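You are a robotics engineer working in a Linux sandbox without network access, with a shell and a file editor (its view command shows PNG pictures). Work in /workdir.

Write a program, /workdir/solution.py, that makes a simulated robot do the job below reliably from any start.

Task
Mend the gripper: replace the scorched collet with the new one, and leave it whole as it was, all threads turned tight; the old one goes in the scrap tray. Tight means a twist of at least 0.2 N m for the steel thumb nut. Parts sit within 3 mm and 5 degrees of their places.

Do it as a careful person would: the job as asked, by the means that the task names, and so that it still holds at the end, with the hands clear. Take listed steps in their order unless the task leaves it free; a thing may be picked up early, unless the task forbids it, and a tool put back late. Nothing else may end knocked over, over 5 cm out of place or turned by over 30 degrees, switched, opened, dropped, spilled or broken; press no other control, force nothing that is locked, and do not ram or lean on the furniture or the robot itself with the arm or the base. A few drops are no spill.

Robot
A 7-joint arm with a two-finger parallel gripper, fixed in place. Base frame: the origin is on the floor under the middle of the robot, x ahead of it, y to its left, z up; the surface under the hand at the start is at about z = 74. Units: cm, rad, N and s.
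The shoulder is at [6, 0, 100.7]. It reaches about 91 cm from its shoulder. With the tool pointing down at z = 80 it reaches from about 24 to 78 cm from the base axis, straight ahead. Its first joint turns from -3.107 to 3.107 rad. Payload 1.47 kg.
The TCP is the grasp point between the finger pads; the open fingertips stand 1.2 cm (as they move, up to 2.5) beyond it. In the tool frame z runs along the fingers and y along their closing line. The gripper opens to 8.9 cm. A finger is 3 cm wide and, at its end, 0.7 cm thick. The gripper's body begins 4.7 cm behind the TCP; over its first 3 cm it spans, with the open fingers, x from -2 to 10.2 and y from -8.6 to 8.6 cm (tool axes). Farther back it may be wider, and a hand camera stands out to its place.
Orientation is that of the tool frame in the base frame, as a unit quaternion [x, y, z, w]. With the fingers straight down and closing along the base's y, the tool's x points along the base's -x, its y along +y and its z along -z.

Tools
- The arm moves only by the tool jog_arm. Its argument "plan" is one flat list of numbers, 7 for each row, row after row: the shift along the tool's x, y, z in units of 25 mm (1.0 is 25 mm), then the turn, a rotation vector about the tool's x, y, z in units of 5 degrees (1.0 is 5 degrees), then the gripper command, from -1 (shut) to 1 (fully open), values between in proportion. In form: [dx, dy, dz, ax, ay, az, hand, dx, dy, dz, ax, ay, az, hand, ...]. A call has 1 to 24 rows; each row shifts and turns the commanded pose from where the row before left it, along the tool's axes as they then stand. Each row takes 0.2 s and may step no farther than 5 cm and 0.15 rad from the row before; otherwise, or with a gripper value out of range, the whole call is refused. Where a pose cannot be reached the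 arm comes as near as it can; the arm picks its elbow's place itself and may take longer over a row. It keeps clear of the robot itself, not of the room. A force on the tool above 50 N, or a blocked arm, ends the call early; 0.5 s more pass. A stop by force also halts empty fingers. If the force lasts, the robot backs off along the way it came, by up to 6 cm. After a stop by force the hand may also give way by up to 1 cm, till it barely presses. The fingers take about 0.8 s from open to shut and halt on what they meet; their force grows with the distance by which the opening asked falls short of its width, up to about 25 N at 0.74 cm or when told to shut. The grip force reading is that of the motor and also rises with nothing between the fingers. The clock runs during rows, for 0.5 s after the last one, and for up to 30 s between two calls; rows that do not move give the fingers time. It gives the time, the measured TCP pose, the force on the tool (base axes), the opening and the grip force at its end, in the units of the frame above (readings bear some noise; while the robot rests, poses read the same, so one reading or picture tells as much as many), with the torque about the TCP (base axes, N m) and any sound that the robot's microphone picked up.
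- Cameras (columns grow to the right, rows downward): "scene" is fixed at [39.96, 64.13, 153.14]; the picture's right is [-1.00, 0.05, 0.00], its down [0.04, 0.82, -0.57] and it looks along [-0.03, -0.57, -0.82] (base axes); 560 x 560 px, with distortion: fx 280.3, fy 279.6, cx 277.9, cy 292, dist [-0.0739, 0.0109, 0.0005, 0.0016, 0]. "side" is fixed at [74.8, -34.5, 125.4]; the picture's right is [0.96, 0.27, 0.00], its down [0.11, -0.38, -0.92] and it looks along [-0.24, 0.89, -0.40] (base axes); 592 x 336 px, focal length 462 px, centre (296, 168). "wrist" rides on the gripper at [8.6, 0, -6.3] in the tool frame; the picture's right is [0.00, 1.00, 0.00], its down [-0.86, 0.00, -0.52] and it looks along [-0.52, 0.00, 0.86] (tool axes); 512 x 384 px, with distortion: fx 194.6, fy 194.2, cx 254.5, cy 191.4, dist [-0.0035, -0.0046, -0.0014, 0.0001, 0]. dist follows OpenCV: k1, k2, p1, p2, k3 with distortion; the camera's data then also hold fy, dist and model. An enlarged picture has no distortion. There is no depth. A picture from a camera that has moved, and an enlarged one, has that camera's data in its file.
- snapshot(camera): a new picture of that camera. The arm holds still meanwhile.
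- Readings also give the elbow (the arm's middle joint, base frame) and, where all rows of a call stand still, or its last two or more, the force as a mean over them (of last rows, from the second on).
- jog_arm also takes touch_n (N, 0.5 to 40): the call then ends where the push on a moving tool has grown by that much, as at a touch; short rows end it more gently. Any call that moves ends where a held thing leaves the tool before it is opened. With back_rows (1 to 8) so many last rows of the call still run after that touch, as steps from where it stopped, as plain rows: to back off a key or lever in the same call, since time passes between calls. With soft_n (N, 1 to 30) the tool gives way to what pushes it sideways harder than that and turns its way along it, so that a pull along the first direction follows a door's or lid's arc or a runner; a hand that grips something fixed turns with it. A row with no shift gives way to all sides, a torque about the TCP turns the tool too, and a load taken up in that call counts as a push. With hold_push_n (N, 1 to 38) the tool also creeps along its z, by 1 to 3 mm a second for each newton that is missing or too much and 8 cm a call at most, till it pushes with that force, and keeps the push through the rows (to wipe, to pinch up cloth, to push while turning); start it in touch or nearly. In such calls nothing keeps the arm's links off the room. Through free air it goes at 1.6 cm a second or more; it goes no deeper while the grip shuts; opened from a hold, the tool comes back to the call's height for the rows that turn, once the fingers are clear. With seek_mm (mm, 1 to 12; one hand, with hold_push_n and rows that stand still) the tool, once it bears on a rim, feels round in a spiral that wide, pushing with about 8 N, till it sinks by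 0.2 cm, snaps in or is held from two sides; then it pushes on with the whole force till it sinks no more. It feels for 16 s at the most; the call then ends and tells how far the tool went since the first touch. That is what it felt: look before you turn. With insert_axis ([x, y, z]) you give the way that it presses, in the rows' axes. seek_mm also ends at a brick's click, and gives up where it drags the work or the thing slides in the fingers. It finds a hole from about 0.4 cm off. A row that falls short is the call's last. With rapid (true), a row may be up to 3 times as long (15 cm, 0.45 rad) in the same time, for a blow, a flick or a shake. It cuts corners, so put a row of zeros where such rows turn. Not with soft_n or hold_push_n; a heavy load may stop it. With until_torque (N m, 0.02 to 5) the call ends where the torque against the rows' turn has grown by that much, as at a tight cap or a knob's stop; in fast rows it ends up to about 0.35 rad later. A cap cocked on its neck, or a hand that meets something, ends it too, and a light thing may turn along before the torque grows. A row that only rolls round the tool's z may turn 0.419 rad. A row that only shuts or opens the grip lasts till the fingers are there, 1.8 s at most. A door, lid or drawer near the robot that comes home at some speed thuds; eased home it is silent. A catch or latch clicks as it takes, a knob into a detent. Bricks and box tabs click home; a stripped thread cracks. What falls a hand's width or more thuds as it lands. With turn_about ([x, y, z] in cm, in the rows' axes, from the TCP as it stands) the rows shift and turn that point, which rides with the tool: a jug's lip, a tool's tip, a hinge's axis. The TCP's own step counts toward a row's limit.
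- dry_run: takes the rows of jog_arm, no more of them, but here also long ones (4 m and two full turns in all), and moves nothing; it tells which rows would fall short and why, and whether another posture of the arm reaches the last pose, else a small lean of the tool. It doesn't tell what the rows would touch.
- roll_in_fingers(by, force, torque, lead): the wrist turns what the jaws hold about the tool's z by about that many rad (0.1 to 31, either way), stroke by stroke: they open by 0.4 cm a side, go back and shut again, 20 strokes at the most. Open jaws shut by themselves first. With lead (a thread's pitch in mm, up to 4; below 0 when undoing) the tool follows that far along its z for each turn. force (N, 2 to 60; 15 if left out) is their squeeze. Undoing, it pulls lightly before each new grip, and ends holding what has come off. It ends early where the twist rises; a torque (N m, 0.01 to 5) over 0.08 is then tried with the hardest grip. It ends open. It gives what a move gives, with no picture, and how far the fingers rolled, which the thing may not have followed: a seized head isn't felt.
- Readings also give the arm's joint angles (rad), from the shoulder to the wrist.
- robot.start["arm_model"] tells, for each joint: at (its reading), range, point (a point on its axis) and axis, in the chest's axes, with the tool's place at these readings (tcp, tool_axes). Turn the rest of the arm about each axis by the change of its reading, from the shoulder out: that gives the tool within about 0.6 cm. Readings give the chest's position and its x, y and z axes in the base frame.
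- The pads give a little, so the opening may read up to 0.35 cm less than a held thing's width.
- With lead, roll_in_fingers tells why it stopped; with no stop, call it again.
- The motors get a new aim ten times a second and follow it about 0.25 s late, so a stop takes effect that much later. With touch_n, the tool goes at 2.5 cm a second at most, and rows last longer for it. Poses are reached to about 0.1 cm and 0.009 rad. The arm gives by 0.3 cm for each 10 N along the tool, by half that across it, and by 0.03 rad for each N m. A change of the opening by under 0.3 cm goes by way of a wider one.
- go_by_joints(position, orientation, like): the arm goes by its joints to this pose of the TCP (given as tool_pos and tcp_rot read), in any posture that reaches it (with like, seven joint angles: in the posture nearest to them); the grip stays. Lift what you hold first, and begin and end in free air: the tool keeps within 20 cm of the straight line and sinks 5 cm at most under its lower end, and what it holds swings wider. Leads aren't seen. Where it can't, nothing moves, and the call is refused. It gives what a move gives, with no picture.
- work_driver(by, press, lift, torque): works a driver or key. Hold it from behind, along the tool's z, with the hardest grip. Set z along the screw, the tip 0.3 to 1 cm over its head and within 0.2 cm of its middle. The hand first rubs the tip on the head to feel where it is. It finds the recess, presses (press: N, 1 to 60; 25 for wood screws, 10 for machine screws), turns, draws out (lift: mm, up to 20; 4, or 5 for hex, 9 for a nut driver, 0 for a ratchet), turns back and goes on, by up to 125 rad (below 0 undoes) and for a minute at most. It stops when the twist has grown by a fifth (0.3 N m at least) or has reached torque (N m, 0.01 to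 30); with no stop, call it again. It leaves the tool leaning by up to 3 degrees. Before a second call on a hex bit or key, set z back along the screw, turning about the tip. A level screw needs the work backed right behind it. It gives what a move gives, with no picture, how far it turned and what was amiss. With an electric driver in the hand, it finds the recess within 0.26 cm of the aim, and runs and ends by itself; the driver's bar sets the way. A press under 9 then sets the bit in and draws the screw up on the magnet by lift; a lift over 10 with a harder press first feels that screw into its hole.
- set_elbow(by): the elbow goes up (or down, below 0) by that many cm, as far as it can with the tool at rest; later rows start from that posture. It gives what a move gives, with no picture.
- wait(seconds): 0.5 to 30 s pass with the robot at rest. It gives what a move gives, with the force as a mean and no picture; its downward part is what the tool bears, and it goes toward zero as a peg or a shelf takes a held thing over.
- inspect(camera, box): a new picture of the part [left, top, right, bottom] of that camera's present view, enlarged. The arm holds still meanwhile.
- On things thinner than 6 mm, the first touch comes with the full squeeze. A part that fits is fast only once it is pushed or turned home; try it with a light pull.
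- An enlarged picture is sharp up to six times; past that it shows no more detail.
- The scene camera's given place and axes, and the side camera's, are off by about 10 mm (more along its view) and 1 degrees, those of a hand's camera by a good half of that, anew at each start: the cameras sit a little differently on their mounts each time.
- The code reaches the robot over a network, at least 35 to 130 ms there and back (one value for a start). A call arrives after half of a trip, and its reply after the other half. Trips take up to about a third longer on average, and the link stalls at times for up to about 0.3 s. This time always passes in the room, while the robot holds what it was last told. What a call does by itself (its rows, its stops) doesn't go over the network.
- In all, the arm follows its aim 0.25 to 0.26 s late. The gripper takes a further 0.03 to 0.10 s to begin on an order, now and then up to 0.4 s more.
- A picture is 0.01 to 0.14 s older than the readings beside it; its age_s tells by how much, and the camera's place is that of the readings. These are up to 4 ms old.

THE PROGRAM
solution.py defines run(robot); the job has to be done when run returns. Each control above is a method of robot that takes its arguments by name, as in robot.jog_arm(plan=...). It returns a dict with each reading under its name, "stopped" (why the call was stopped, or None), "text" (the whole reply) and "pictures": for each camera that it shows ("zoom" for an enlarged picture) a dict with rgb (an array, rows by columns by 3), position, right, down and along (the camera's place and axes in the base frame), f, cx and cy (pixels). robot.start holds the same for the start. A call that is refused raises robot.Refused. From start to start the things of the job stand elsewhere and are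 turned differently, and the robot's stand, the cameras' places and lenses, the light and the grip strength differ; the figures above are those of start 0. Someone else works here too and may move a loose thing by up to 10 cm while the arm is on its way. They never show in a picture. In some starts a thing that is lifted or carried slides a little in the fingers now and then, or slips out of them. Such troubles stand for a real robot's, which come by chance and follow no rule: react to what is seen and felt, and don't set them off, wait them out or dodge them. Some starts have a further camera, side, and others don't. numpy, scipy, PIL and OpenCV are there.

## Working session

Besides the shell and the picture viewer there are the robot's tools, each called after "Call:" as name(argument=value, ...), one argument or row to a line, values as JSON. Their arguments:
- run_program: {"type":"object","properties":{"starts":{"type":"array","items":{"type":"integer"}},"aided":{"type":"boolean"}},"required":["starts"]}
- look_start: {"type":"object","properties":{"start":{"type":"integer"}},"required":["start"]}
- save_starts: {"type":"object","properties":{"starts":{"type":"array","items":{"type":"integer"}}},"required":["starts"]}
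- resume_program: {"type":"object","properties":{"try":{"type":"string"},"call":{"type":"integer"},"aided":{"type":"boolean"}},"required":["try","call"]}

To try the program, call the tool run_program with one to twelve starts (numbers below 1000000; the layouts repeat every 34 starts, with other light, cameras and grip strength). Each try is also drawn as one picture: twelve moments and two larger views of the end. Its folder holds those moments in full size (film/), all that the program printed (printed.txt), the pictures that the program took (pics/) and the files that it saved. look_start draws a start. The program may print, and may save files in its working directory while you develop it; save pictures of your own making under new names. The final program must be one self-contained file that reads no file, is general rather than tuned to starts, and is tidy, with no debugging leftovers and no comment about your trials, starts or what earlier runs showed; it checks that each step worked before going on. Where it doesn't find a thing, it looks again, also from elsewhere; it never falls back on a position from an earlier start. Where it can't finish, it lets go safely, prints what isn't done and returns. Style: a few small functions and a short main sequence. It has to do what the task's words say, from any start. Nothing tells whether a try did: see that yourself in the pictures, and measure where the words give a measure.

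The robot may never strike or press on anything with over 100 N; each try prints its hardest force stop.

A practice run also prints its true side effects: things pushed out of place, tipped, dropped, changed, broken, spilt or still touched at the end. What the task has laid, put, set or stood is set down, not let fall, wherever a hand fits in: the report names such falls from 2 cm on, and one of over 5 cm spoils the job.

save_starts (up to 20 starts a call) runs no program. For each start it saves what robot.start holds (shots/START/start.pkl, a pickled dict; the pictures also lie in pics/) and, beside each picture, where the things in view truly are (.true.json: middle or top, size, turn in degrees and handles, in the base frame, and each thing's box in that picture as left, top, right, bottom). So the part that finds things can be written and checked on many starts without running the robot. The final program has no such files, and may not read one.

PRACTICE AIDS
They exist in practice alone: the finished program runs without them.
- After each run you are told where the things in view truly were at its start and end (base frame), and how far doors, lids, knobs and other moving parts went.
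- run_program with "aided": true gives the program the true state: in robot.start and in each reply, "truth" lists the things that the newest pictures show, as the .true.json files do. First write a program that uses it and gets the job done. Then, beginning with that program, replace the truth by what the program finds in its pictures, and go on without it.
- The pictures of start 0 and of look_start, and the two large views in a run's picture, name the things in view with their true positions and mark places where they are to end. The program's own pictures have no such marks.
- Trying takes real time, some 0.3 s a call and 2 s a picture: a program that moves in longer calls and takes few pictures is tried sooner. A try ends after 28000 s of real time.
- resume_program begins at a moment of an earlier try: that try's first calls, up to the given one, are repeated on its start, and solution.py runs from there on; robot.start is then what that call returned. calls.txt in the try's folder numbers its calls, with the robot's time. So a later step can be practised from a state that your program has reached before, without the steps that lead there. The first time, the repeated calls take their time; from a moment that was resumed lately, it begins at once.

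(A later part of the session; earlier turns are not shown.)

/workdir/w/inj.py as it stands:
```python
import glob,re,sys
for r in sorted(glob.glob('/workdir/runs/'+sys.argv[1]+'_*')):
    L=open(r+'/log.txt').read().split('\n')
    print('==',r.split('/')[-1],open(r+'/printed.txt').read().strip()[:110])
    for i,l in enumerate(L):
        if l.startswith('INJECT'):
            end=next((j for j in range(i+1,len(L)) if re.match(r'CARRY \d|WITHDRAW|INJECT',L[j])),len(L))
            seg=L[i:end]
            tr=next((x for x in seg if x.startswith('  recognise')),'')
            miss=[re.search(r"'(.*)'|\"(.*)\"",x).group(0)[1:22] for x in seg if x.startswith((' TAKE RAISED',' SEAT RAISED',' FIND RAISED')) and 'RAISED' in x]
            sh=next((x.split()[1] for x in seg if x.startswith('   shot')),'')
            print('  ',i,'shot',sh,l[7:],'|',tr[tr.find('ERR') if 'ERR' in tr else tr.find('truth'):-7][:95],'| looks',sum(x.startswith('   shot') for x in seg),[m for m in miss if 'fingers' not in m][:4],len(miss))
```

```bash
cd /workdir && cat src/c_arm.py src/d_site.py
```

```text
# ---------------------------------------------------------------- moving

SHOULDER = np.array([6., 0., 100.7])
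DOWN = pose(roll=np.pi)
LOOK = -0.54            # the tool's pitch at which the hand camera looks straight down
SWING = 2.4             # how far the wrist may turn either way
OPEN = 8.87
SAFE_Z, HIGH_Z = BENCH + 16, BENCH + 30


def polar(tool):
    """A tool pose as (azimuth, radius, z, yaw against the azimuth, pitch, roll)."""
    x, y, _ = tool[:3, 3] - SHOULDER
    yaw, pitch, roll = Rotation.from_matrix((tool @ DOWN)[:3, :3]).as_euler('ZYX')
    return np.array([np.arctan2(y, x), np.hypot(x, y), tool[2, 3], wrap(yaw - np.arctan2(y, x)), pitch, roll])


def tool_at(azimuth, radius, z, yaw=0., pitch=0., roll=0.):
    return pose(*SHOULDER[:2], z, azimuth) @ pose(radius, 0, 0, yaw, pitch, roll) @ DOWN


def reach_left(tool):
    """How much farther the arm could stretch at this pose."""
    wrist = apply(tool, np.array([0, 0, -24.7])) - SHOULDER
    along = wrist @ tool[:3, 2]
    return 64.9 - np.hypot(along, np.sqrt(wrist @ wrist - along ** 2) - 7.6)


def within_reach(tool):
    """A pose, drawn in if need be: an arm that is stretched right out may fold its elbow the wrong way."""
    while reach_left(tool) < 0.4:
        tool = tool_at(*polar(tool) - [0, 0.1, 0, 0, 0, 0])
    return tool


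def fingertip(opening):
    """How far the fingertips stand beyond the TCP."""
    return np.sqrt(5.5 ** 2 - (opening / 2 - 0.89) ** 2) - 3


def hand_outline(opening):
    """Points on the underside of the hand: fingers, linkage, camera and wrist."""
    tip = fingertip(opening)
    fingers = [(x, side * (opening / 2 + out), tip - up)
               for x, side, (out, up) in product((-1.5, 0, 1.5), (-1, 1), ((0, 0), (0.7, 0), (2.5, 3.5)))]
    linkage = product((-2, 2), np.linspace(-8.6, 8.6, 9), [-4.7])
    camera = product(np.linspace(4, 10.2, 4), (-2, 2), [-4.7])
    return np.array([*fingers, *linkage, *camera, *np.vstack([ring(5.5, z=z)[::3, 0] for z in (-9, -16, -23)])])


class Arm:
    """Moves the tool, and takes the hand camera's pictures. `tool` is the measured pose, `aim` the commanded one."""

    def __init__(self, robot):
        self.robot, self.opening, self.lens = robot, OPEN, robot.start['pictures']['wrist']
        self.note(robot.start)
        camera = np.eye(4)
        camera[:3] = np.transpose([self.lens[key] for key in ('right', 'down', 'along', 'position')])
        self.mount = inv(self.tool) @ camera

    @property
    def z(self):
        return self.tool[2, 3]

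    def note(self, reply, aim=None):
        self.tool = pose(*reply['tool_pos'])
        self.tool[:3, :3] = Rotation.from_quat(reply['tcp_rot']).as_matrix()
        self.aim = self.tool if aim is None or reply['stopped'] or norm(aim - self.tool) > 1.5 else aim
        self.width, self.force = reply['gripper_width'], np.array(reply['contact_force'])
        if self.opening == 0 and (self.width < 0.8 or 'left the tool' in str(reply['stopped'])):
            raise Missed('the fingers are empty')

    def follow(self, path, **stops):
        """Goes through a list of poses. False if a touch or a twist ended that early."""
        path = [within_reach(tool) for tool in path]
        for first in range(0, len(path), 24):
            poses = path[first:first + 24]
            steps = [inv(a) @ b for a, b in zip([path[first - 1] if first else self.aim] + poses, poses)]
            rows = [[*step[:3, 3] / 2.5, *Rotation.from_matrix(step[:3, :3]).as_rotvec(degrees=True) / 5,
                     2 * self.opening / OPEN - 1] for step in steps]
            reply = self.robot.jog_arm(plan=np.ravel(rows).round(5).tolist(), **stops)
            self.note(reply, poses[-1])
            if reply['stopped'] and not stops:
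                raise Trouble(reply['stopped'])
            if reply['stopped']:
                return False
        return True

    def path(self, goal, step):
        """Poses from here to a goal, round the robot's own column."""
        start = polar(self.aim)
        way = polar(goal) - start
        length = norm([way[0] * (start[1] + max(way[1], 0)), way[1], way[2]])
        count = int(max(length / step, norm([way[0] + way[3], way[4], way[5]]) / 0.12)) + 1
        return [tool_at(*start + way * k / count) for k in range(1, count + 1)]

    def move(self, goal, step=3.5, rest=1, **stops):
        return self.follow(self.path(goal, step) + [goal] * rest, **stops)

    def rise(self, z, step=3.5):
        self.move(at_height(self.aim, z), step, rest=0)

    def travel(self, goal, rest=1):
        """Goes up, across and down again, over all that stands on the bench."""
        if self.z < SAFE_Z - 0.5:
            self.rise(SAFE_Z)
        self.move(at_height(goal, max(goal[2, 3], SAFE_Z)), rest=rest)
        if goal[2, 3] < SAFE_Z - 0.5 and not self.move(goal, 0.5, rest, touch_n=10):
            raise Missed('something is in the way')

    def settle(self, goal, within=0.04):
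        """Goes to a pose in free air, making up by halves for what is measured to be amiss."""
        for _ in range(12):
            amiss = polar(self.tool) - polar(goal)
            there = apart(self.tool, goal) < within and abs(amiss[2]) < 2 * within and abs(amiss[3]) < within / 6
            if there or norm(self.force) > 6:
                return
            if norm(self.aim - goal) < 1e-6:
                self.aim = tool_at(*polar(goal) + amiss / 2)
            self.move(goal)

    def feel(self, z, step=0.2):
        """Goes gently up or down to a height, giving way to rubbing. False if something stands in the way."""
        for _ in range(8):
            before = self.z
            if self.move(at_height(self.aim, z), step, touch_n=6):
                return True
            if abs(self.z - before) < 0.08:
                break
            if norm(self.force[:2]) > 2:
                self.move(pose(*self.force[:2] * 0.015) @ self.aim, rest=0)
        return False

    def spin(self, goal, rate=0.4, **stops):
        """Centres the upright tool on a goal close by, and turns it to that goal about its own axis."""
        start, end = polar(self.aim), polar(goal)
        count = int(abs(end[3] - start[3]) / rate) + 2
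        return self.follow([tool_at(*end[:2], *step) for step in np.linspace(start[2:4], end[2:4], count)], **stops)

    def jaws(self, opening):
        self.opening = opening
        self.follow([self.aim] * 2)

    def raise_elbow(self):
        with suppress(self.robot.Refused):
            self.note(self.robot.set_elbow(by=15))

    def unfold(self, goal):
        """Goes to the first pose, with the elbow up and the wrist in the middle of its range."""
        start = polar(self.tool)
        self.move(tool_at(*start[:3], np.clip(start[3], -2.2, 2.2)))
        with suppress(self.robot.Refused):
            self.note(self.robot.go_by_joints(position=goal[:3, 3].tolist(), like=[polar(goal)[0], .2, 0, 1.2, 0, 1.2, 0],
                                              orientation=Rotation.from_matrix(goal[:3, :3]).as_quat().tolist()))

    def view(self, place, span):
        """A picture of all within span of a place."""
        seen = (inv(self.tool @ self.mount) @ place)[:3, 3]
        size = np.array(self.lens['rgb'].shape[1::-1])
        half = size * np.clip(self.lens['f'] * span / seen[2] / size[1], 0.1, 0.5)
        middle = np.clip(self.lens['f'] * seen[:2] / seen[2] + size / 2, half, size - half)
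        reply = self.robot.inspect(camera='wrist', box=[round(edge) for edge in (*middle - half, *middle + half)])
        return View(reply['pictures']['zoom'], self.tool, self.mount)

    def look(self, place, span, z=SAFE_Z + 1):
        """Takes the camera over a place, or as near as is safe, and takes a picture."""
        azimuth, radius = polar(place)[:2]
        self.travel(tool_at(azimuth, np.clip(radius - 8, 32, 66), z, pitch=LOOK), rest=3)
        return self.view(place, span)


# ---------------------------------------------------------------- the survey

def sight_fixture(arm, azimuth):
    """A rough frame of the top of the stack, with y away from the robot: seen from afar, then from right over it."""
    row = tool_at(azimuth, 60, BENCH + COLLET_TOP) @ DOWN
    for z, spread in ((HIGH_Z, 28), (HIGH_Z - 6, 6)):
        plane = turned_to(row, polar(row)[0])
        view = arm.look(plane, spread + 11, z)
        score, row = match(view, COLLET_ROW, plane, (spread, spread), np.arange(-np.pi, 0, 0.05), 0.2)[0]
        if score < 0.45:
            raise Missed('there is no row of collets')
    return row


def fit_stack(arm, views, top, sure, first=None):
    """Fits the frame of the stack's top together with the camera's place on the hand."""
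    rims = np.vstack([COLLET_ROW.rims] + [NUT.rims + [[x, 0, NUT.size[2]], [0, 0, 0]] for x in STUDS])
    x, share = fit(views, rims, lambda x: [inv(view.tool @ arm.mount @ pose(*x[:6])) @ top @ pose(*x[6:]) for view in views],
                   np.array([0.4, 0.4, 0.8, 0.01, 0.01, 0.01, 1, 1, 1, 0.05]), (8, 8, 5, 3, 3, 2, 2), first)
    if share < sure:
        raise Missed("the stack doesn't look as it should")
    arm.mount = arm.mount @ pose(*x[:6])
    return top @ pose(*x[6:])


def calibrate(arm, top):
    """The exact frame of the stack's top, from pictures of many sides and then from close by the nuts."""
    views, first = [], []
    for yaw, pitch, along in ((0, LOOK, 0), (1.6, LOOK, 7), (1.6, 0, -7), (SWING, 0, 0),
                              (-1.6, LOOK, -7), (-1.6, 0, 7), (-SWING, 0, 0)):
        tool = turned_to(top @ pose(along), polar(top)[0] + yaw) @ pose(pitch=pitch) @ DOWN @ pose(-1.5, 0, -12)
        arm.move(tool, rest=4)
        views.append(arm.view(top, 12))
        row = match(views[-1], COLLET_ROW, top, (1.7, 1.7), np.arange(-0.06, 0.061, 0.015), count=1)[0][1]
        first.append(inv(views[-1].camera) @ row)
    top = fit_stack(arm, views, top, 0.75, first)
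    for x, yaw in product(STUDS, (-np.pi / 2, np.pi / 2)):
        nut = top @ pose(x, 0, NUT.size[2])
        arm.travel(turned_to(raised(nut, 2.2), polar(nut)[0] + yaw) @ DOWN, rest=4)
        views.append(arm.view(nut, 5))
    return fit_stack(arm, views, top, 0.62)


def find_fixture(arm):
    """The frame of the gripper that is to be mended, on the bench under its middle."""
    arm.unfold(tool_at(0.3, 52, HIGH_Z, pitch=LOOK))
    mount = arm.mount
    for azimuth in (0.3, 0.9, -0.3, -0.9, 1.4, -1.4, 0.6, 0):
        arm.mount = mount
        with suppress(Missed):
            return raised(calibrate(arm, sight_fixture(arm, azimuth)), -COLLET_TOP)
    raise Trouble("the gripper that is to be mended can't be found")


def scorched_pins(view, fixture):
    """The pins whose collets aren't yellow."""
    return [pin for pin in PINS if tint(view, NEW_COLLET, fixture @ pose(pin, 0, COLLET_TOP)) < 0.5]


class Bench:
    """A map of the free bench round the fixture."""
    STEP, CELLS = 0.5, np.array([90, 70])

    def __init__(self, views, fixture):
        self.fixture = fixture
        free = np.any([colours(*view.flat(fixture, self.CELLS, self.STEP))['bench'] for view in views], 0)
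        self.free = cv2.medianBlur(free.astype(np.uint8), 3)
        self.bulky = cv2.morphologyEx(1 - self.free, cv2.MORPH_OPEN, cv2.getStructuringElement(cv2.MORPH_ELLIPSE, (31, 31)))
        self.x, self.y = np.meshgrid(*[np.arange(-n, n + 1) * self.STEP for n in self.CELLS])
        radius = norm(apply(fixture, np.dstack([self.x, self.y, 0 * self.x]))[..., :2] - SHOULDER[:2], axis=2)
        self.handy = (radius > 36) & (radius < 62) & (abs(self.x) < 36)
        self.free[(abs(self.x) < 15) & (self.y > -11)] = 0

    def reserve(self, kind):
        """The roomiest place that is left for a part."""
        room = cv2.distanceTransform(self.free, cv2.DIST_L2, 5) * self.STEP
        room = cv2.erode(room, np.ones((1, int((kind.size[0] - kind.size[1]) / self.STEP) + 1))) * self.handy
        if room.max() < kind.size[1] / 2 + 2:
            raise Trouble(f'there is no room on the bench for the {kind.name}')
        x, y = self.x.flat[room.argmax()], self.y.flat[room.argmax()]
        self.free[(abs(self.x - x) < kind.size[0] / 2) & (abs(self.y - y) < kind.size[1] / 2)] = 0
        return self.fixture @ pose(x, y, kind.size[2])

    def crowding(self, points):
        """The share of the points that lie over something bulky."""
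        cells = apply(inv(self.fixture), points)[:, :2] / self.STEP + self.CELLS
        column, row = np.clip(cells, 0, 2 * self.CELLS).astype(int).T
        return self.bulky[row, column].mean()
```

```bash
cd /workdir && cat src/e_job.py; cat w/dev.py; cat w/x3.py; cat w/ed.py
```

```text
# ---------------------------------------------------------------- the job

RIGHTING = 0.45     # the tool's pitch on a fallen part, from which it can turn by a quarter without meeting the bench


def grasp_pose(kind, place, pitch=0.):
    """The tool's pose on a part. A leaning hand grips with the low corner of its fingers."""
    corner = np.clip(3 * pitch, -1.2, 1.2) * kind.round
    shift = 0 if kind.round or not kind.righted else kind.size[2] - 0.8
    tips = kind.grip + (1.5 - abs(corner)) * abs(np.sin(pitch)) - kind.size[2]
    return place @ pose(shift, 0, tips, pitch=pitch) @ DOWN @ pose(-corner, 0, -fingertip(kind.size[1]))


def opening_for(kind):
    return kind.size[1] + (2.2 if kind.righted else 1.4)


def attitudes(kind):
    """The ways in which a part may stand or lie. A nut on its head comes first, as it looks like an upright one too."""
    while kind.righted:
        kind = kind.righted
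    fallen = [other for other in FALLEN if other.name == kind.name]
    return [other for other in fallen if other.round] + [kind] + [other for other in fallen if not other.round]


def all_round(place):
    """A place, turned in all the ways that the wrist can follow."""
    return [turned_to(place, polar(place)[0] + yaw) for yaw in np.arange(-2.2, 2.3, 0.2)]


class Job:
    def __init__(self, robot):
        self.arm = Arm(robot)
        self.held = self.grip = None      # the part in the hand, and its pose in the tool's frame

    # ------------------------------------------------------------ what stands where

    def part(self, kind, x, top):
        """A part of the stack. Its frames are turned as the hand will be that takes it."""
        home, spot = self.fixture @ pose(x, 0, top), self.bench.reserve(kind)
        if polar(spot)[3] < -np.pi / 2:
            home, spot = home @ pose(yaw=np.pi), spot @ pose(yaw=np.pi)
        if kind is NUT:
            home = turned_to(home, polar(home)[0] - SWING)
        return Part(kind, home, home, spot)

    def boxes(self, but):
        """The fixture and all loose things but one, as (top, size)."""
        boxes = [(part.place, part.kind.size) for part in self.parts if part is not but]
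        if but is not self.tray:
            boxes += [(self.tray.place @ top, size) for top, size in TRAY_BOXES]
        return boxes + [(self.fixture @ top, size) for top, size in FIXTURE_BOXES]

    def ground(self, points, but, margin=0.):
        """The height of what is known to lie under points."""
        return np.max([np.where(beside(points, top, size) < margin, top[2, 3], self.fixture[2, 3])
                       for top, size in self.boxes(but)], 0)

    def rests(self, part, kind, place):
        """Whether a part at this place would neither float nor stand inside another thing."""
        return abs(self.ground(place[:3, 3], part) + kind.size[2] - place[2, 3]) < 0.15

    def in_tray(self, part):
        return beside(part.place[:3, 3], self.tray.place, TRAY.size) < -1

    def roomiest(self, tools, part):
        """Of tool poses at a part, one that is within reach and keeps the hand clear; upright if that can be."""
        boxes, outline = self.boxes(part), hand_outline(opening_for(part.kind))

        def merit(tool):
            points = apply(tool, outline)
            yaw, pitch = abs(polar(tool)[3:5])
            return (2 * min(1.5, reach_left(tool), reach_left(at_height(tool, SAFE_Z)))
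                    + min(1.2, *(gap(points, *box).min() for box in boxes)) - 2 * self.bench.crowding(points)
                    - 0.1 * max(0, 30 - norm(points[-1, :2] - SHOULDER[:2])) - 0.1 * apart(tool, part.place)
                    - 0.3 * (pitch > 0.01) - 0.3 * pitch - 0.02 * yaw - 9 * (yaw > 2.85))

        return max(tools, key=merit)

    # ------------------------------------------------------------ finding

    def sightings(self, part, view, middle, spread, levels=()):
        """Places in a picture that look like the part, on the bench or on other levels; the likeliest first."""
        found = [(score, kind, place) for kind, z in product(attitudes(part.kind), {self.fixture[2, 3], *levels})
                 for score, place in candidates(view, kind, at_height(middle, z + kind.size[2]), spread)
                 if score > 0.45 and self.rests(part, kind, place)]
        return [place for _, _, place in sorted(found, key=lambda one: -one[0])]

    def guesses(self, part):
        """Where a loose thing may be: where it was last, on anything near there, then ever farther on the bench."""
        yield part.place
        span = 16 + part.kind.size[0] / 2
        levels = [top[2, 3] for top, size in self.boxes(part) if min(size[:2]) > 4 and part.kind.size[0] < 5]
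        yield from self.sightings(part, self.arm.look(part.place, span), part.place, 14, levels)[:8]
        spots = [self.fixture @ pose(x, y) for x, y in product((-36, -18, 0, 18, 36), (-22, -6, 10))]
        for spot in sorted(spots, key=lambda spot: apart(spot, part.place)):
            yield from self.sightings(part, self.arm.look(spot, span), spot, 16)[:4]

    def find(self, part):
        tried = []
        for guess in self.guesses(part):
            if any(apart(guess, other) < 1 for other in tried[1:]):
                continue
            tried.append(guess)
            ground = at_height(guess, self.ground(guess[:3, 3], part))
            view = self.arm.look(raised(ground, part.kind.size[2]), 5 + part.kind.size[0] / 2)
            for kind in attitudes(part.kind):
                place = recognise(view, kind, raised(ground, kind.size[2]))
                if place is not None and self.rests(part, kind, place):
                    if not kind.righted and np.cos(heading(place) - heading(part.place)) < 0:
                        place = place @ pose(yaw=np.pi)
                    part.kind, part.place = kind, place
                    return
        raise Trouble(f"the {part.kind.name} can't be found")

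    def still_there(self, part):
        """Looks once more from where the hand is, past the fingers."""
        place = recognise(self.arm.view(part.place, part.kind.size[0] / 2 + 1.5), part.kind.shape, part.place, 0.5, 0.4)
        part.place = part.place if place is None else place
        return place is not None

    def at_home(self, part, sure=0.55):
        return recognise(self.arm.look(part.home, 5 + part.kind.size[0] / 2), part.kind, part.home, 0.2, sure) is not None

    # ------------------------------------------------------------ taking

    def grasps(self, part):
        kind = part.kind
        if part.place is part.home:
            return [grasp_pose(kind, part.home)]
        if kind.round:
            pitches = [RIGHTING] if kind.righted else np.arange(0, -1, -0.15)
            return [grasp_pose(kind, place, pitch) for place, pitch in product(all_round(part.place), pitches)]
        if kind.righted:
            yaws = [0, np.pi] if kind.righted is SPACER else [0] if abs(polar(part.place @ DOWN)[3]) < 2.8 else [-0.3, 0.3]
            return [grasp_pose(kind, part.place @ pose(yaw=yaw), RIGHTING) for yaw in yaws]
        return [grasp_pose(kind, part.place @ pose(x)) for x in (0, -2, 2)]

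    def take(self, part):
        """Grips a part, undoes it if need be, and lifts it clear."""
        arm, kind, loose = self.arm, part.kind, part.place is not part.home
        grasp = self.roomiest(self.grasps(part), part)
        arm.jaws(opening_for(kind))
        above = raised(grasp, kind.size[2] + (2 if kind.righted else 0.6))
        arm.travel(above)
        arm.settle(above, 0.08)
        if not arm.feel(grasp[2, 3], 0.3) and arm.z > grasp[2, 3] + 0.3:
            raise Missed(f'something is in the way at the {kind.name}')
        if loose and not kind.righted and not self.still_there(part):
            raise Missed(f'the {kind.name} is no longer there')
        part.place = part.place.copy()
        arm.jaws(0)
        if abs(arm.width - kind.size[1]) > 0.35:
            raise Missed(f'the {kind.name} is gripped badly')
        x, _, z = (inv(arm.tool) @ part.place)[:3, 3]
        self.held, self.grip = part, pose(x, 0, z) @ DOWN @ pose(pitch=-polar(grasp)[4])
        if kind is NUT and not loose:
            self.unscrew(part)
        if not arm.feel(self.clear_height(arm.tool), 0.4):
            raise Missed(f"the {kind.name} doesn't come free")

    def carry(self, part, put):
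        """Takes a part and puts it somewhere, beginning anew when it is missed or lost.

        A part that has fallen over, or that can't be taken squarely from the bench, is first stood on its spot.
        """
        for _ in range(12):
            try:
                self.arm.raise_elbow()
                if part.place is not part.home:
                    self.find(part)
                if part is self.old and self.in_tray(part):
                    return
                on_bench = part.place[2, 3] < self.fixture[2, 3] + part.kind.size[2] + 0.2
                self.take(part)
                if part.kind.righted:
                    self.set_right()
                elif put == self.seat and (abs(polar(self.arm.tool)[4]) > 0.05 or not on_bench):
                    self.park()
                else:
                    return put()
            except Missed:
                self.recover(part)
        raise Trouble(f"the {part.kind.name} couldn't be moved")

    def recover(self, part):
        """Frees the hand after a miss. A part that was lost over its own place may have dropped back into it."""
        arm, lost, self.held = self.arm, self.held, None
        if lost:
            part.place = at_height(turned_to(arm.tool @ self.grip, heading(part.place)), part.place[2, 3])
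        arm.jaws(opening_for(part.kind))
        arm.feel(max(arm.z, SAFE_Z), 0.5)
        if lost and apart(part.place, part.home) < 4 and self.at_home(part, 0.33):
            part.place = part.home

    # ------------------------------------------------------------ putting

    def clear_height(self, tool):
        """The least height of the tool at which the hand and what it holds pass safely over everything."""
        kind = self.held.kind
        points = apply(tool, np.vstack([hand_outline(kind.size[1]), apply(self.grip, kind.rims[:, 0] - [0, 0, kind.size[2]])]))
        under = np.maximum(self.ground(points, self.held, 2), self.fixture[2, 3] + 2.8)
        return tool[2, 3] + (under + 1.8 - points[:, 2]).max()

    def haul(self, place):
        """Takes the held part over a place: low, and over the fixture only by the short way from its front."""
        arm, goal = self.arm, place @ inv(self.grip)
        gates = [pose(*-10 * self.fixture[:3, 1]) @ tool for tool in (arm.aim, goal)
                 if beside(tool[:3, 3], self.fixture, STRIPPER.size) < 0 and apart(arm.tool, goal) > 1]
        for stop in gates + [goal]:
            z = max(map(self.clear_height, [arm.tool] + arm.path(stop, 1.5)))
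            arm.rise(z, 2.5)
            arm.move(at_height(stop, z), 2.5)

    def release(self, place):
        self.held.place = place
        self.arm.jaws(opening_for(self.held.kind))
        self.held = None
        self.arm.rise(SAFE_Z, 2)

    def set_down(self, place):
        """Lowers the held part till it stands, and lets go. False if it meets something else."""
        depth = (place @ inv(self.grip))[2, 3]
        self.haul(place)
        self.arm.feel(depth + 0.8, 0.5)
        if self.arm.feel(depth - 1.5, 0.12) or self.arm.z > depth + 1.3:
            return False
        self.release(at_height(turned_to(self.arm.tool @ self.grip, heading(place)), place[2, 3]))
        return True

    def park(self):
        part = self.held
        for _ in range(3):
            spot = at_height(part.spot, self.fixture[2, 3] + part.kind.size[2])
            tools = [place @ inv(self.grip) for place in (all_round(spot) if part.kind.size[0] < 5 else [spot])]
            part.place = spot
            if self.set_down(self.roomiest(tools, part) @ self.grip):
                return
            part.spot = turned_to(self.bench.reserve(part.kind), heading(part.spot))
        raise Trouble(f"the {part.kind.name} can't be set down")

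    def set_right(self):
        """Parks a fallen part with a quarter turn toward upright."""
        was, self.held.kind = self.held.kind, self.held.kind.righted
        down, up = (kind.size[2] / 2 * kind.round for kind in (was, was.righted))
        self.grip = self.grip @ pose(z=-down, pitch=np.pi / 2) @ pose(z=up)
        self.park()

    def scrap(self):
        for _ in range(4):
            floor = raised(self.tray.place, TRAY_FLOOR - TRAY.size[2] + self.held.kind.size[2])
            self.old.place = floor
            places = [turned_to(floor @ pose(x, y), polar(floor)[0]) @ pose(pitch=pitch)
                      for x, y, pitch in product(range(-3, 4), range(-2, 3), (0, -0.15, -0.3, -0.45))]
            floor = self.roomiest([place @ inv(self.grip) for place in places], self.old) @ self.grip
            self.haul(floor)
            if self.still_there(self.tray) and self.set_down(floor):
                return
            self.find(self.tray)
        raise Trouble("the scorched collet can't be put in the tray")

    def gauge(self):
        """Measures how the part lies between the fingers."""
        kind, guess = self.held.kind, self.arm.tool @ self.grip
        self.grip = inv(self.arm.tool) @ measure(self.arm.view(guess, kind.size[0] / 2 + 1.5), kind.shape, guess)

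    def seat(self):
        """Slides the held part down its pin or studs."""
        arm, part = self.arm, self.held
        place = part.home @ (pose(z=THREAD, yaw=2 * SWING) if part.kind is NUT else pose())
        entry = at_height(place, self.fixture[2, 3] + (PIN_TOP if part is self.new else STUD_TOP) + part.kind.size[2] + 0.3)
        self.haul(place)
        for x, y in ((0, 0), (0, 0), (.15, 0), (-.15, 0), (0, .15), (0, -.15), (.3, 0), (-.3, 0)):
            self.gauge()
            arm.settle(entry @ pose(x, y) @ inv(self.grip))
            depth = (place @ inv(self.grip))[2, 3]
            arm.feel(depth - 0.4)
            if arm.z < depth + 0.3 and (part.kind is not NUT or self.run_down(part)):
                return self.release(part.home)
            arm.feel(self.clear_height(arm.tool), 0.4)
        self.park()
        raise Missed(f"the {part.kind.name} doesn't go home")

    # ------------------------------------------------------------ the nuts

    def stroke(self, nut, angle, rate=0.4, **stops):
        """Grips a nut anew and turns it along its thread, clockwise from above. Gives the angle that the hand went."""
        def place(turned):
            height = np.clip(nut.place[2, 3] - nut.home[2, 3] - turned * LEAD / (2 * np.pi), 0, THREAD)
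            return turned_to(raised(nut.home, height), polar(nut.home)[0] + angle / 2 - turned)

        self.arm.jaws(opening_for(NUT))
        self.arm.spin(grasp_pose(NUT, place(0)))
        self.arm.settle(grasp_pose(NUT, place(0)), 0.1)
        self.arm.jaws(0)
        self.arm.spin(grasp_pose(NUT, place(angle)), rate, **stops)
        turned = angle / 2 - polar(self.arm.tool)[3]
        nut.place = place(turned)
        return turned

    def comes_off(self):
        """Pulls lightly at the nut in the hand."""
        return self.arm.move(raised(self.arm.aim, 0.9), 0.15, touch_n=6)

    def unscrew(self, nut):
        for _ in range(20):
            self.stroke(nut, -2 * SWING)
            if self.comes_off():
                return
        raise Trouble("a thumb nut doesn't come off")

    def run_down(self, nut):
        """Screws a nut to just short of its seat, as one nut alone would tilt the stack. False if it doesn't catch."""
        nut.place = raised(nut.home, THREAD)
        self.stroke(nut, 2 * SWING)
        if self.comes_off():
            return False
        for _ in range(10):
            self.stroke(nut, 2 * SWING, until_torque=TIGHT)
            if nut.place[2, 3] < nut.home[2, 3] + 1.2 * LEAD:
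                return True
        raise Trouble('a thumb nut jams on its thread')

    def tighten(self, nut):
        """Gives a nut a short stroke. If it resists at once it is tight, and is turned on till the fingers slip."""
        above = raised(grasp_pose(NUT, turned_to(nut.home, polar(nut.home)[0] + SWING / 2)), 2)
        self.arm.travel(above)
        self.arm.settle(above, 0.08)
        self.arm.feel(above[2, 3] - 1.9, 0.3)
        tight = self.stroke(nut, SWING, 0.11, until_torque=TIGHT) < 0.6
        if tight:
            self.stroke(nut, 1.6, 0.11)
        self.arm.jaws(opening_for(NUT))
        return tight

    # ------------------------------------------------------------ the steps

    def survey(self):
        """Finds the gripper, its scorched collet, the new one and the tray, and room for the parts."""
        arm = self.arm
        self.fixture = find_fixture(arm)
        views = [arm.look(self.fixture @ pose(x, y), 50, HIGH_Z) for x, y in ((-22, -14), (22, -14), (0, 0))]
        self.bench = Bench(views, self.fixture)
        pins = scorched_pins(arm.look(raised(self.fixture, COLLET_TOP), 9, HIGH_Z - 8), self.fixture)
        if len(pins) != 1:
            raise Trouble(f'{len(pins)} collets look scorched')
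        keeper, stripper = self.part(KEEPER, 0, KEEPER_TOP), self.part(STRIPPER, 0, COLLET_TOP)
        self.nuts = [self.part(NUT, x, COLLET_TOP + NUT.size[2]) for x in STUDS]
        spacers = [self.part(SPACER, x, KEEPER_TOP + SPACER.size[2]) for x in STUDS]
        self.stack = [keeper, *spacers, stripper, *self.nuts]
        self.new = self.part(NEW_COLLET, pins[0], COLLET_TOP)
        self.old = Part(OLD_COLLET, self.new.home, self.new.home, self.new.spot)
        self.tray = Part(TRAY, self.fixture)
        self.parts = [*self.stack, self.old, self.new]
        for part in (self.new, self.tray):
            seen = (place for view in views[::-1] for place in self.sightings(part, view, self.fixture, 36))
            part.place = next(seen, self.fixture)
            self.find(part)

    def take_apart(self):
        for part in self.stack[::-1]:
            self.carry(part, self.park)

    def change_collet(self):
        self.carry(self.old, self.scrap)
        self.carry(self.new, self.seat)

    def put_together(self):
        for part in self.stack:
            self.carry(part, self.seat)

    def tighten_nuts(self):
        """Tightens the nuts in turn, till each has been found tight three times."""
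        tight = np.zeros(2)
        for _ in range(14):
            tight += [self.tighten(nut) for nut in self.nuts]
            if tight.min() >= 3:
                return
        raise Trouble("the thumb nuts don't get tight")

    def check(self):
        for part in (self.new, *self.stack[-3:]):
            if not self.at_home(part):
                raise Trouble(f"the {part.kind.name} isn't in its place")
        self.find(self.old)
        if not self.in_tray(self.old):
            raise Trouble("the scorched collet isn't in the tray")

    def withdraw(self):
        """Sets down what the hand holds, and takes the hand clear."""
        with suppress(Trouble):
            if self.held and self.arm.feel(SAFE_Z):
                self.park()
        self.arm.jaws(max(self.arm.width + 1.4, self.arm.opening) if self.arm.width < 7 else OPEN)
        self.arm.rise(SAFE_Z + 4)
        self.arm.move(tool_at(polar(self.arm.tool)[0], 45, HIGH_Z))


def run(robot):
    job = Job(robot)
    steps = [job.survey, job.take_apart, job.change_collet, job.put_together, job.tighten_nuts, job.check]
    try:
        while steps:
            steps[0]()
            steps.pop(0)
    except (Trouble, robot.Refused) as trouble:
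        print(f'Stopped: {trouble}. Not done: {", ".join(step.__name__.replace("_", " ") for step in steps)}.')
    with suppress(Trouble, robot.Refused):
        job.withdraw()


# ================================================================ DEV LOGGING
import pickle, time, traceback
np.set_printoptions(suppress=True, precision=2, linewidth=200)
_LOG = None; _SHOTS = []; _T = {'t': 0, 'truth': []}
def log(*a):
    global _LOG
    if _LOG is None: _LOG = open('log.txt', 'w')
    print(*a, file=_LOG, flush=True)
def _p(f):
    if f is None or not isinstance(f, np.ndarray) or f.shape != (4, 4):
        k = getattr(f, 'kind', f); return k.name + (' INVERTED' if k.round else ' LYING') * bool(k.righted) if isinstance(k, Kind) else getattr(f, '__name__', f)
    up = f if f[2, 2] > 0 else f @ DOWN
    return '%s%s' % (f[:3, 3], Rotation.from_matrix(up[:3, :3]).as_euler('ZYX', degrees=True).round(1))
_note = Arm.note
def _note2(self, r, aim=None):
    _T['t'] = r['t']
    try: _note(self, r, aim)
    finally:
        ex = {k: v for k, v in r.items() if k not in ('text', 'pictures', 'truth', 'chest position', 'chest axes', 't', 'tool_pos', 'tcp_rot', 'contact_force', 'torque', 'gripper_width', 'grasp_force', 'joint angles', 'elbow', "joints allow a turn about the tool's z of", 'mean force', 'arm_model') and v}
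        log('     .', r['t'], _p(self.tool), 'aim', (self.aim - self.tool)[:3, 3], 'F', r['contact_force'], 'Tz', r['torque'][2], 'w', r['gripper_width'], r['grasp_force'], 'q3', r['joint angles'][2], 'q7', r['joint angles'][6], 'ez', r['elbow'][2], str(ex)[:330].replace('the force on the tool changed by as much as was asked', 'touch') if ex else '')
Arm.note = _note2
_view = Arm.view
def _view2(self, place, span):
    robot = self.robot
    class R:
        def inspect(s, **k):
            r = robot.inspect(**k); _T['truth'] = r.get('truth', [])
            pic = dict(r['pictures']['zoom']); pic['png'] = cv2.imencode('.png', pic.pop('rgb'))[1]
            _SHOTS.append(dict(pic=pic, tool=self.tool, mount=self.mount, place=place, truth=_T['truth'], t=_T['t'], tag='<'.join([f.name for f in traceback.extract_stack()[-4::-1] if f.name != 'g'][:2])))
            log('   shot', len(_SHOTS) - 1, k['box']); return r
    self.robot = R()
    try: return _view(self, place, span)
    finally: self.robot = robot
Arm.view = _view2
def _truth(kind, place):
    c = [t for t in _T['truth'] if kind.name in t['name'] and 'centre' in t]
    if not c or place is None: return 'truth %s' % [(t['centre'], t['yaw'], t['tilt']) for t in c]
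    t = min(c, key=lambda t: norm(t['centre'][:2] - place[:2, 3]))
    return 'ERR %s yaw %s tilt %s' % (raised(place, 0)[:3, 3] - place[:3, 2] * kind.size[2] / 2 * (kind.round or not kind.righted) - t['centre'], t['yaw'], t['tilt'])
def _wrap(owner, name, ind, extra=None):
    f = owner[name] if isinstance(owner, dict) else getattr(owner, name)
    def g(*a, **k):
        args = [_p(x) for x in a if not isinstance(x, (Job, Arm, View, Bench))]
        if not extra: log(ind + name.upper(), _T['t'], *args)
        t0 = time.process_time()
        try: r = f(*a, **k)
        except Exception as e:
            log(ind + name.upper(), 'RAISED', repr(e)); raise
        if extra: log(ind + name, *args, '->', extra(a, r), '(%.1fs)' % (time.process_time() - t0))
        return r
    g.__name__ = name
    owner.__setitem__(name, g) if isinstance(owner, dict) else setattr(owner, name, g)
G = globals()
for n in ('survey', 'take_apart', 'change_collet', 'put_together', 'tighten_nuts', 'check', 'withdraw', 'carry', 'recover'): _wrap(Job, n, '')
for n in ('find', 'take', 'seat', 'set_down', 'scrap', 'unscrew', 'set_right', 'release'): _wrap(Job, n, ' ')
_wrap(Job, 'tighten', '', lambda a, r: '%.2f' % r)
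_wrap(Job, 'stroke', '   ', lambda a, r: '%.2f z %.2f' % (r, a[0].arm.z))
_wrap(Job, 'run_down', ' ', lambda a, r: r)
_wrap(Job, 'roomiest', '  ', lambda a, r: '%s polar %s reach %.1f' % (_p(r), polar(r), reach_left(r)))
_wrap(Bench, 'reserve', '  ', lambda a, r: '%s local %s' % (_p(r), (inv(a[0].fixture) @ r)[:2, 3]))
_wrap(Arm, 'feel', '   ', lambda a, r: '%s z %.2f' % (r, a[0].z))
_wrap(Arm, 'settle', '   ', lambda a, r: 'off %s' % ((a[0].tool - a[1])[:3, 3]))
_wrap(G, 'calibrate', ' ', lambda a, r: '%s %s' % (_p(r), _truth(STRIPPER, None)))
_wrap(G, 'fit', '     ', lambda a, r: '%s %.2f' % (r[0].round(3).tolist(), r[1]))
_fit = G['fit']
_wrap(G, 'recognise', '  ', lambda a, r: '%s %s' % (_p(r), _truth(a[1], r)))
_wrap(G, 'measure', '  ', lambda a, r: 'moved %s %s' % (_p(inv(a[2]) @ r), _truth(a[1], r)))
_wrap(Job, 'at_home', '  ', lambda a, r: r)
_wrap(Job, 'sightings', '  ', lambda a, r: [_p(x) for x in r])
_wrap(Job, 'haul', '  ')
_wrap(G, 'candidates', '   ', lambda a, r: ['%.2f %s' % (x[0], x[1][:3, 3]) for x in r[:3]])
_wrap(G, 'tint', '   ', lambda a, r: '%.2f' % r)
_p0 = _p
def _p(f):
    if callable(f) or isinstance(f, (list, tuple)) or (isinstance(f, np.ndarray) and f.shape != (4, 4)): return getattr(f, '__name__', '')
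    return _p0(f)
_run = run
def run(robot):
    try: _run(robot)
    except Exception:
        log(traceback.format_exc()); raise
    finally: pickle.dump(_SHOTS, open('shots.pkl', 'wb'))

# ---- injected drops
import random
_I = dict(job=None, left=None, near=False, last=None, rnd=None)
_take0 = Job.take
def _take3(self, part):
    _I['job'] = self
    if _I['rnd'] is None: _I['rnd'] = random.Random(int(abs(self.arm.mount).sum() * 1e6) + SEED)
    rnd = _I['rnd']; u = rnd.random()
    _I['left'] = None
    if _I['last'] is not part and u < P:
        _I['near'] = u < P * NEAR
        _I['left'] = rnd.uniform(3, 16 if part.place is part.home else 22) if _I['near'] else rnd.uniform(2, 45)
    return _take0(self, part)
Job.take = _take3
_follow0 = Arm.follow
def _follow3(self, path, **stops):
    job = _I['job']
    if job and job.held and self.opening == 0 and _I['left'] is not None and 'until_torque' not in stops:
        for k, (a, b) in enumerate(zip([self.aim] + path, path)):
            if not _I['near'] or beside(b[:3, 3], job.fixture, STRIPPER.size) < 8.5:
                d = norm((a - b)[:3, 3])
                if d > 0.18: _I['left'] -= d
            if _I['left'] < 0:
                _I['left'] = None; _I['last'] = job.held
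                path = [within_reach(t) for t in path[:k + 1]]
                if len(path) > 12:
                    if not _follow0(self, path[:-12], **stops): return False
                    path = path[-12:]
                steps = [inv(a) @ b for a, b in zip([self.aim] + path, path)]
                rows = [[*s[:3, 3] / 2.5, *Rotation.from_matrix(s[:3, :3]).as_rotvec(degrees=True) / 5, -1] for s in steps]
                wide = 2 * (job.held.kind.size[1] + 1) / OPEN - 1
                for r in rows[-2:]: r[6] = wide
                rows += [[0] * 6 + [wide]] * 3 + [[0] * 6 + [-1]] * 5
                log('INJECT', _p(job.held), 'local', (inv(job.fixture) @ path[-1] @ job.grip)[:3, 3])
                self.note(self.robot.jog_arm(plan=np.ravel(rows).round(5).tolist()))
                log('INJECT failed, width', self.width)
                return True
    return _follow0(self, path, **stops)
Arm.follow = _follow3
Job.tighten_nuts = lambda self: None
Job.tighten_nuts.__name__ = 'tighten_nuts'
SEED, P, NEAR = 1, 0.5, 0.7
A,B,C,D,J=['/workdir/src/'+x for x in ('a_geo.py','b_see.py','c_arm.py','d_site.py','e_job.py')]
def sub(f,a,b):
    s=open(f).read(); assert s.count(a)==1,(f,s.count(a),a); open(f,'w').write(s.replace(a,b))
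def between(f,a,b,new):
    s=open(f).read(); i=s.index(a); j=s.index(b,i) if b else len(s); open(f,'w').write(s[:i]+new+s[j:])
```

```bash
cd /workdir && python3 w/inj.py 023 2>&1 | cut -c1-220 | head -120; cat w/h.py; cat w/sh.py; cat w/L.sh
```

```text
== 023_start1 Stopped: the spacer couldn't be moved. Not done: take apart, change collet, put together, tighten nuts, check.
   284 shot 19 stripper plate local [-0.01 -8.01 13.71] | truth [([49.7, -14.5, 74.4], -80.0, 0)] | looks 4 [] 0
   365 shot 23 spacer local [  8.77 -10.    14.9 ] | truth [([60.5, -6.2, 82.0], -90.0, 0), ([53.4, -25.3, 74.7], -179.0, 90)] | looks 13 ['something is in the w', 'something is in the w', 'something is in the w', 'somet
== 023_start24 Stopped: the thumb nut couldn't be moved. Not done: take apart, change collet, put together, tighten nuts, che
   250 shot 19 thumb nut local [-8.79 -8.   14.36] | truth [([40.1, 31.4, 74.7], -65.0, 180), ([40.4, 20.6, 74.7], -137.0, 0)] | looks 13 ['something is in the w', 'something is in the w', 'something is in the w', 'somet
== 023_start25 Stopped: the keeper plate can't be set down. Not done: put together, tighten nuts, check.
   324 shot 19 spacer local [-0.8  -7.58  7.46] | ERR [ 0.03 -0.04  0.04] yaw -70.0 tilt 0 | looks 6 ['the spacer is no long'] 1
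   439 shot 25 spacer local [-8.73 -8.   14.9 ] | truth [([39.0, 49.6, 75.0], -12.0, 0)] | looks 5 [] 0
   625 shot 31 scorched collet local [-1.8  -2.   15.61] | truth [([62.7, 18.7, 75.5], -60.0, 96)] | looks 11 [] 0
   899 shot 49 keeper plate local [-4.7  -9.61  6.61] | ERR [ 2.59 -2.47  0.03] yaw -44.0 tilt 0 | looks 10 ["the keeper plate can'"] 2
== 023_start27 Stopped: the thumb nut couldn't be moved. Not done: take apart, change collet, put together, tighten nuts, che
   162 shot 21 thumb nut local [ 8.94 -8.03 14.36] | truth [([60.5, -11.2, 84.5], -90.0, 0), ([55.9, -29.0, 75.7], -61.0, 0)] | looks 13 ['something is in the w', 'something is in the w', 'something is in the w', 'someth
== 023_start29 Stopped: the thumb nut couldn't be moved. Not done: take apart, change collet, put together, tighten nuts, che
   160 shot 19 thumb nut local [ 8.8  -2.04 14.36] | truth [([50.7, 49.0, 84.5], -45.0, 0), ([62.9, 36.3, 85.3], -11.0, 33)] | looks 23 ['the thumb nut is no l', 'the thumb nut is no l', 'the thumb nut is no l', 'the thu
== 023_start30 Stopped: row 1 steps farther than a row can; nothing moved. Not done: put together, tighten nuts, check.
   163 shot 19 thumb nut local [  8.77 -10.02   6.05] | truth [([50.7, 49.0, 84.5], -45.0, 0), ([56.1, 29.5, 74.7], -40.0, 0)] | looks 2 [] 0
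   327 shot 21 stripper plate local [-4.76 -9.86  6.6 ] | truth [([49.8, 35.8, 74.4], -43.0, 0)] | looks 4 [] 0
   400 shot 25 spacer local [  8.77 -10.    14.9 ] | truth [([50.7, 49.0, 82.0], -45.0, 0), ([57.9, 31.2, 75.0], -46.0, 0)] | looks 4 [] 0
   638 shot 35 keeper plate local [ 13.21 -10.96   6.66] | truth [([60.6, 22.4, 74.4], -45.0, 0)] | looks 5 [] 1
   727 shot 42 spacer local [ -8.8 -10.   12.4] | ERR [-0.07  0.02  0.03] yaw -44.0 tilt 0 | looks 3 [] 1
   854 shot 50 stripper plate local [-7.08 -9.93  6.6 ] | truth [([42.0, 43.6, 74.4], -44.0, 0)] | looks 5 [] 1
   1040 shot 60 thumb nut local [ 8.89 -6.01 14.35] | truth [([50.7, 49.0, 84.6], 132.0, 0), ([56.9, 30.5, 74.7], -138.0, 0)] | looks 7 ['row 1 steps farther t'] 2
== 023_start31 Stopped: the thumb nut can't be found. Not done: take apart, change collet, put together, tighten nuts, check.
   166 shot 19 thumb nut local [  8.77 -10.02  14.36] | truth [([50.7, 41.9, 84.5], -45.0, 0), ([58.0, 24.2, 74.7], 8.0, 0)] | looks 4 [] 0
== 023_start32 Stopped: the thumb nut can't be found. Not done: put together, tighten nuts, check.
   659 shot 33 spacer local [-8.74 -8.01 14.9 ] | truth [([47.6, 32.9, 75.0], 16.0, 180)] | looks 5 [] 1
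   817 shot 43 stripper plate local [ 0.   0.  13.7] | ERR [ 8.68 10.64  9.01] yaw -37.0 tilt 180 | looks 6 ['the stripper plate is'] 2
   932 shot 51 thumb nut local [ -6.28 -11.86   7.1 ] | truth [([42.3, 12.3, 75.4], -120.0, 90), ([29.4, 44.3, 74.7], -103.0, 0)] | looks 68 ["the thumb nut can't b"] 2
== 023_start33 Stopped: the thumb nut couldn't be moved. Not done: take apart, change collet, put together, tighten nuts, che
   160 shot 19 thumb nut local [ 8.92 -4.05 14.35] | truth [([57.8, 34.9, 84.5], -45.0, 0), ([56.4, 15.7, 74.7], -96.0, 180)] | looks 13 ['something is in the w', 'something is in the w', 'something is in the w', 'someth
== 023_start5 Stopped: the thumb nut can't be found. Not done: take apart, change collet, put together, tighten nuts, check.
   158 shot 19 thumb nut local [ 8.95 -4.03 14.36] | truth [([60.5, -1.2, 84.5], -90.0, 0), ([40.0, -26.8, 75.4], -63.0, 90)] | looks 63 ["the thumb nut can't b"] 1
== 023_start6 Stopped: the new collet can't be found. Not done: change collet, put together, tighten nuts, check.
   307 shot 19 spacer local [ 8.81 -0.   12.51] | ERR [ 0.02 -0.04  0.05] yaw -47.0 tilt 0 | looks 1 [] 1
   401 shot 20 keeper plate local [ 0.05 -4.   13.72] | ERR [-0.03 -0.01  0.04] yaw -45.0 tilt 0 | looks 1 [] 0
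   509 shot 24 new collet local [ 6.31  2.29 16.9 ] | ERR [-10.05  -9.22   1.55] yaw -31.0 tilt 96 | looks 20 ["the new collet can't "] 1
== 023_start7 Stopped: the thumb nut couldn't be moved. Not done: put together, tighten nuts, check.
   265 shot 21 thumb nut local [19.35 -9.27  9.33] | truth [([51.8, -37.1, 74.7], 167.0, 0), ([66.2, 15.6, 74.7], -149.0, 0)] | looks 4 [] 0
   401 shot 25 spacer local [  8.79 -10.    12.42] | ERR [-0.09  0.04 -0.01] yaw -91.0 tilt 0 | looks 2 [] 0
   525 shot 27 scorched collet local [-1.66 -4.03 15.6 ] | truth [([42.5, -23.4, 75.4], 61.0, 96)] | looks 19 ['something is in the w', 'something is in the w', 'something is in the w'] 3
   1090 shot 63 thumb nut local [ 3.2  -7.59  9.2 ] | truth [([48.2, -23.7, 74.7], -116.0, 180), ([66.2, 15.6, 74.7], -149.0, 0)] | looks 15 [] 11
import pickle,glob,time,sys,re
exec(open('/workdir/w/clean.py').read())
np.set_printoptions(suppress=True,precision=2,linewidth=170)
def shots(run):
    S=pickle.load(open(f'/workdir/runs/{run}/shots.pkl','rb'))
    for s in S: s['pic']['rgb']=cv2.imdecode(s['pic']['png'],1)
    return S
def V(s): return View(s['pic'],s['tool'],s['mount'])
def fixture_of(run):
    l=[l for l in open(f'/workdir/runs/{run}/log.txt') if l.startswith(' calibrate')][-1].split('->')[1]
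    n=[float(x) for x in re.findall(r'-?\d+\.?\d*',l)[:4]]
    return pose(*n[:2],n[2]-(9.8 if n[2]>80 else 0),np.radians(n[3]))
def sheet(ims,cols,out='/workdir/w/m.png'):
    ims=list(ims)
    while len(ims)%cols: ims.append(ims[0]*0)
    cv2.imwrite(out,np.vstack([np.hstack(ims[i:i+cols]) for i in range(0,len(ims),cols)]))
def tile(s,txt,sc=1):
    im=cv2.resize(np.ascontiguousarray(s['pic']['rgb'][...,::-1]),(int(512*sc),int(384*sc)),interpolation=cv2.INTER_AREA); cv2.putText(im,txt,(3,14),0,0.45,(0,255,255),1); return im
def overlay(s,kind,place,txt='',sc=1):
    v=V(s); im=np.ascontiguousarray(s['pic']['rgb'][...,::-1])
    for p in v.pixels(apply(inv(v.camera)@place,kind.rims[:,0])): cv2.circle(im,(int(p[0]*16),int(p[1]*16)),14,(0,0,255),-1,cv2.LINE_AA,4)
    im=cv2.resize(im,(int(512*sc),int(384*sc)),interpolation=cv2.INTER_AREA); cv2.putText(im,txt,(3,14),0,0.45,(0,255,255),1); return im
exec(open('/workdir/w/h.py').read())
S=shots(sys.argv[1]); idx=eval(sys.argv[4]) if len(sys.argv)>4 else range(len(S))
sheet([tile(S[i],f"{i} {S[i]['tag']}",float(sys.argv[3])) for i in idx],int(sys.argv[2]))
#!/bin/sh
sed -n "$2,$3p" /workdir/runs/$1/log.txt | grep -v '^   cand\|^     fit' | sed "s/aim \[[^]]*\] //; s/Tz [-0-9.]* //; s/q3.*ez [0-9.]*//; s/'out of reach, approached as far as the arm can'/OOR/; s/{'stopped': .stopped in row \([0-9]*\): touch.*/TOUCH \1/" | cut -c1-${4:-200}
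```

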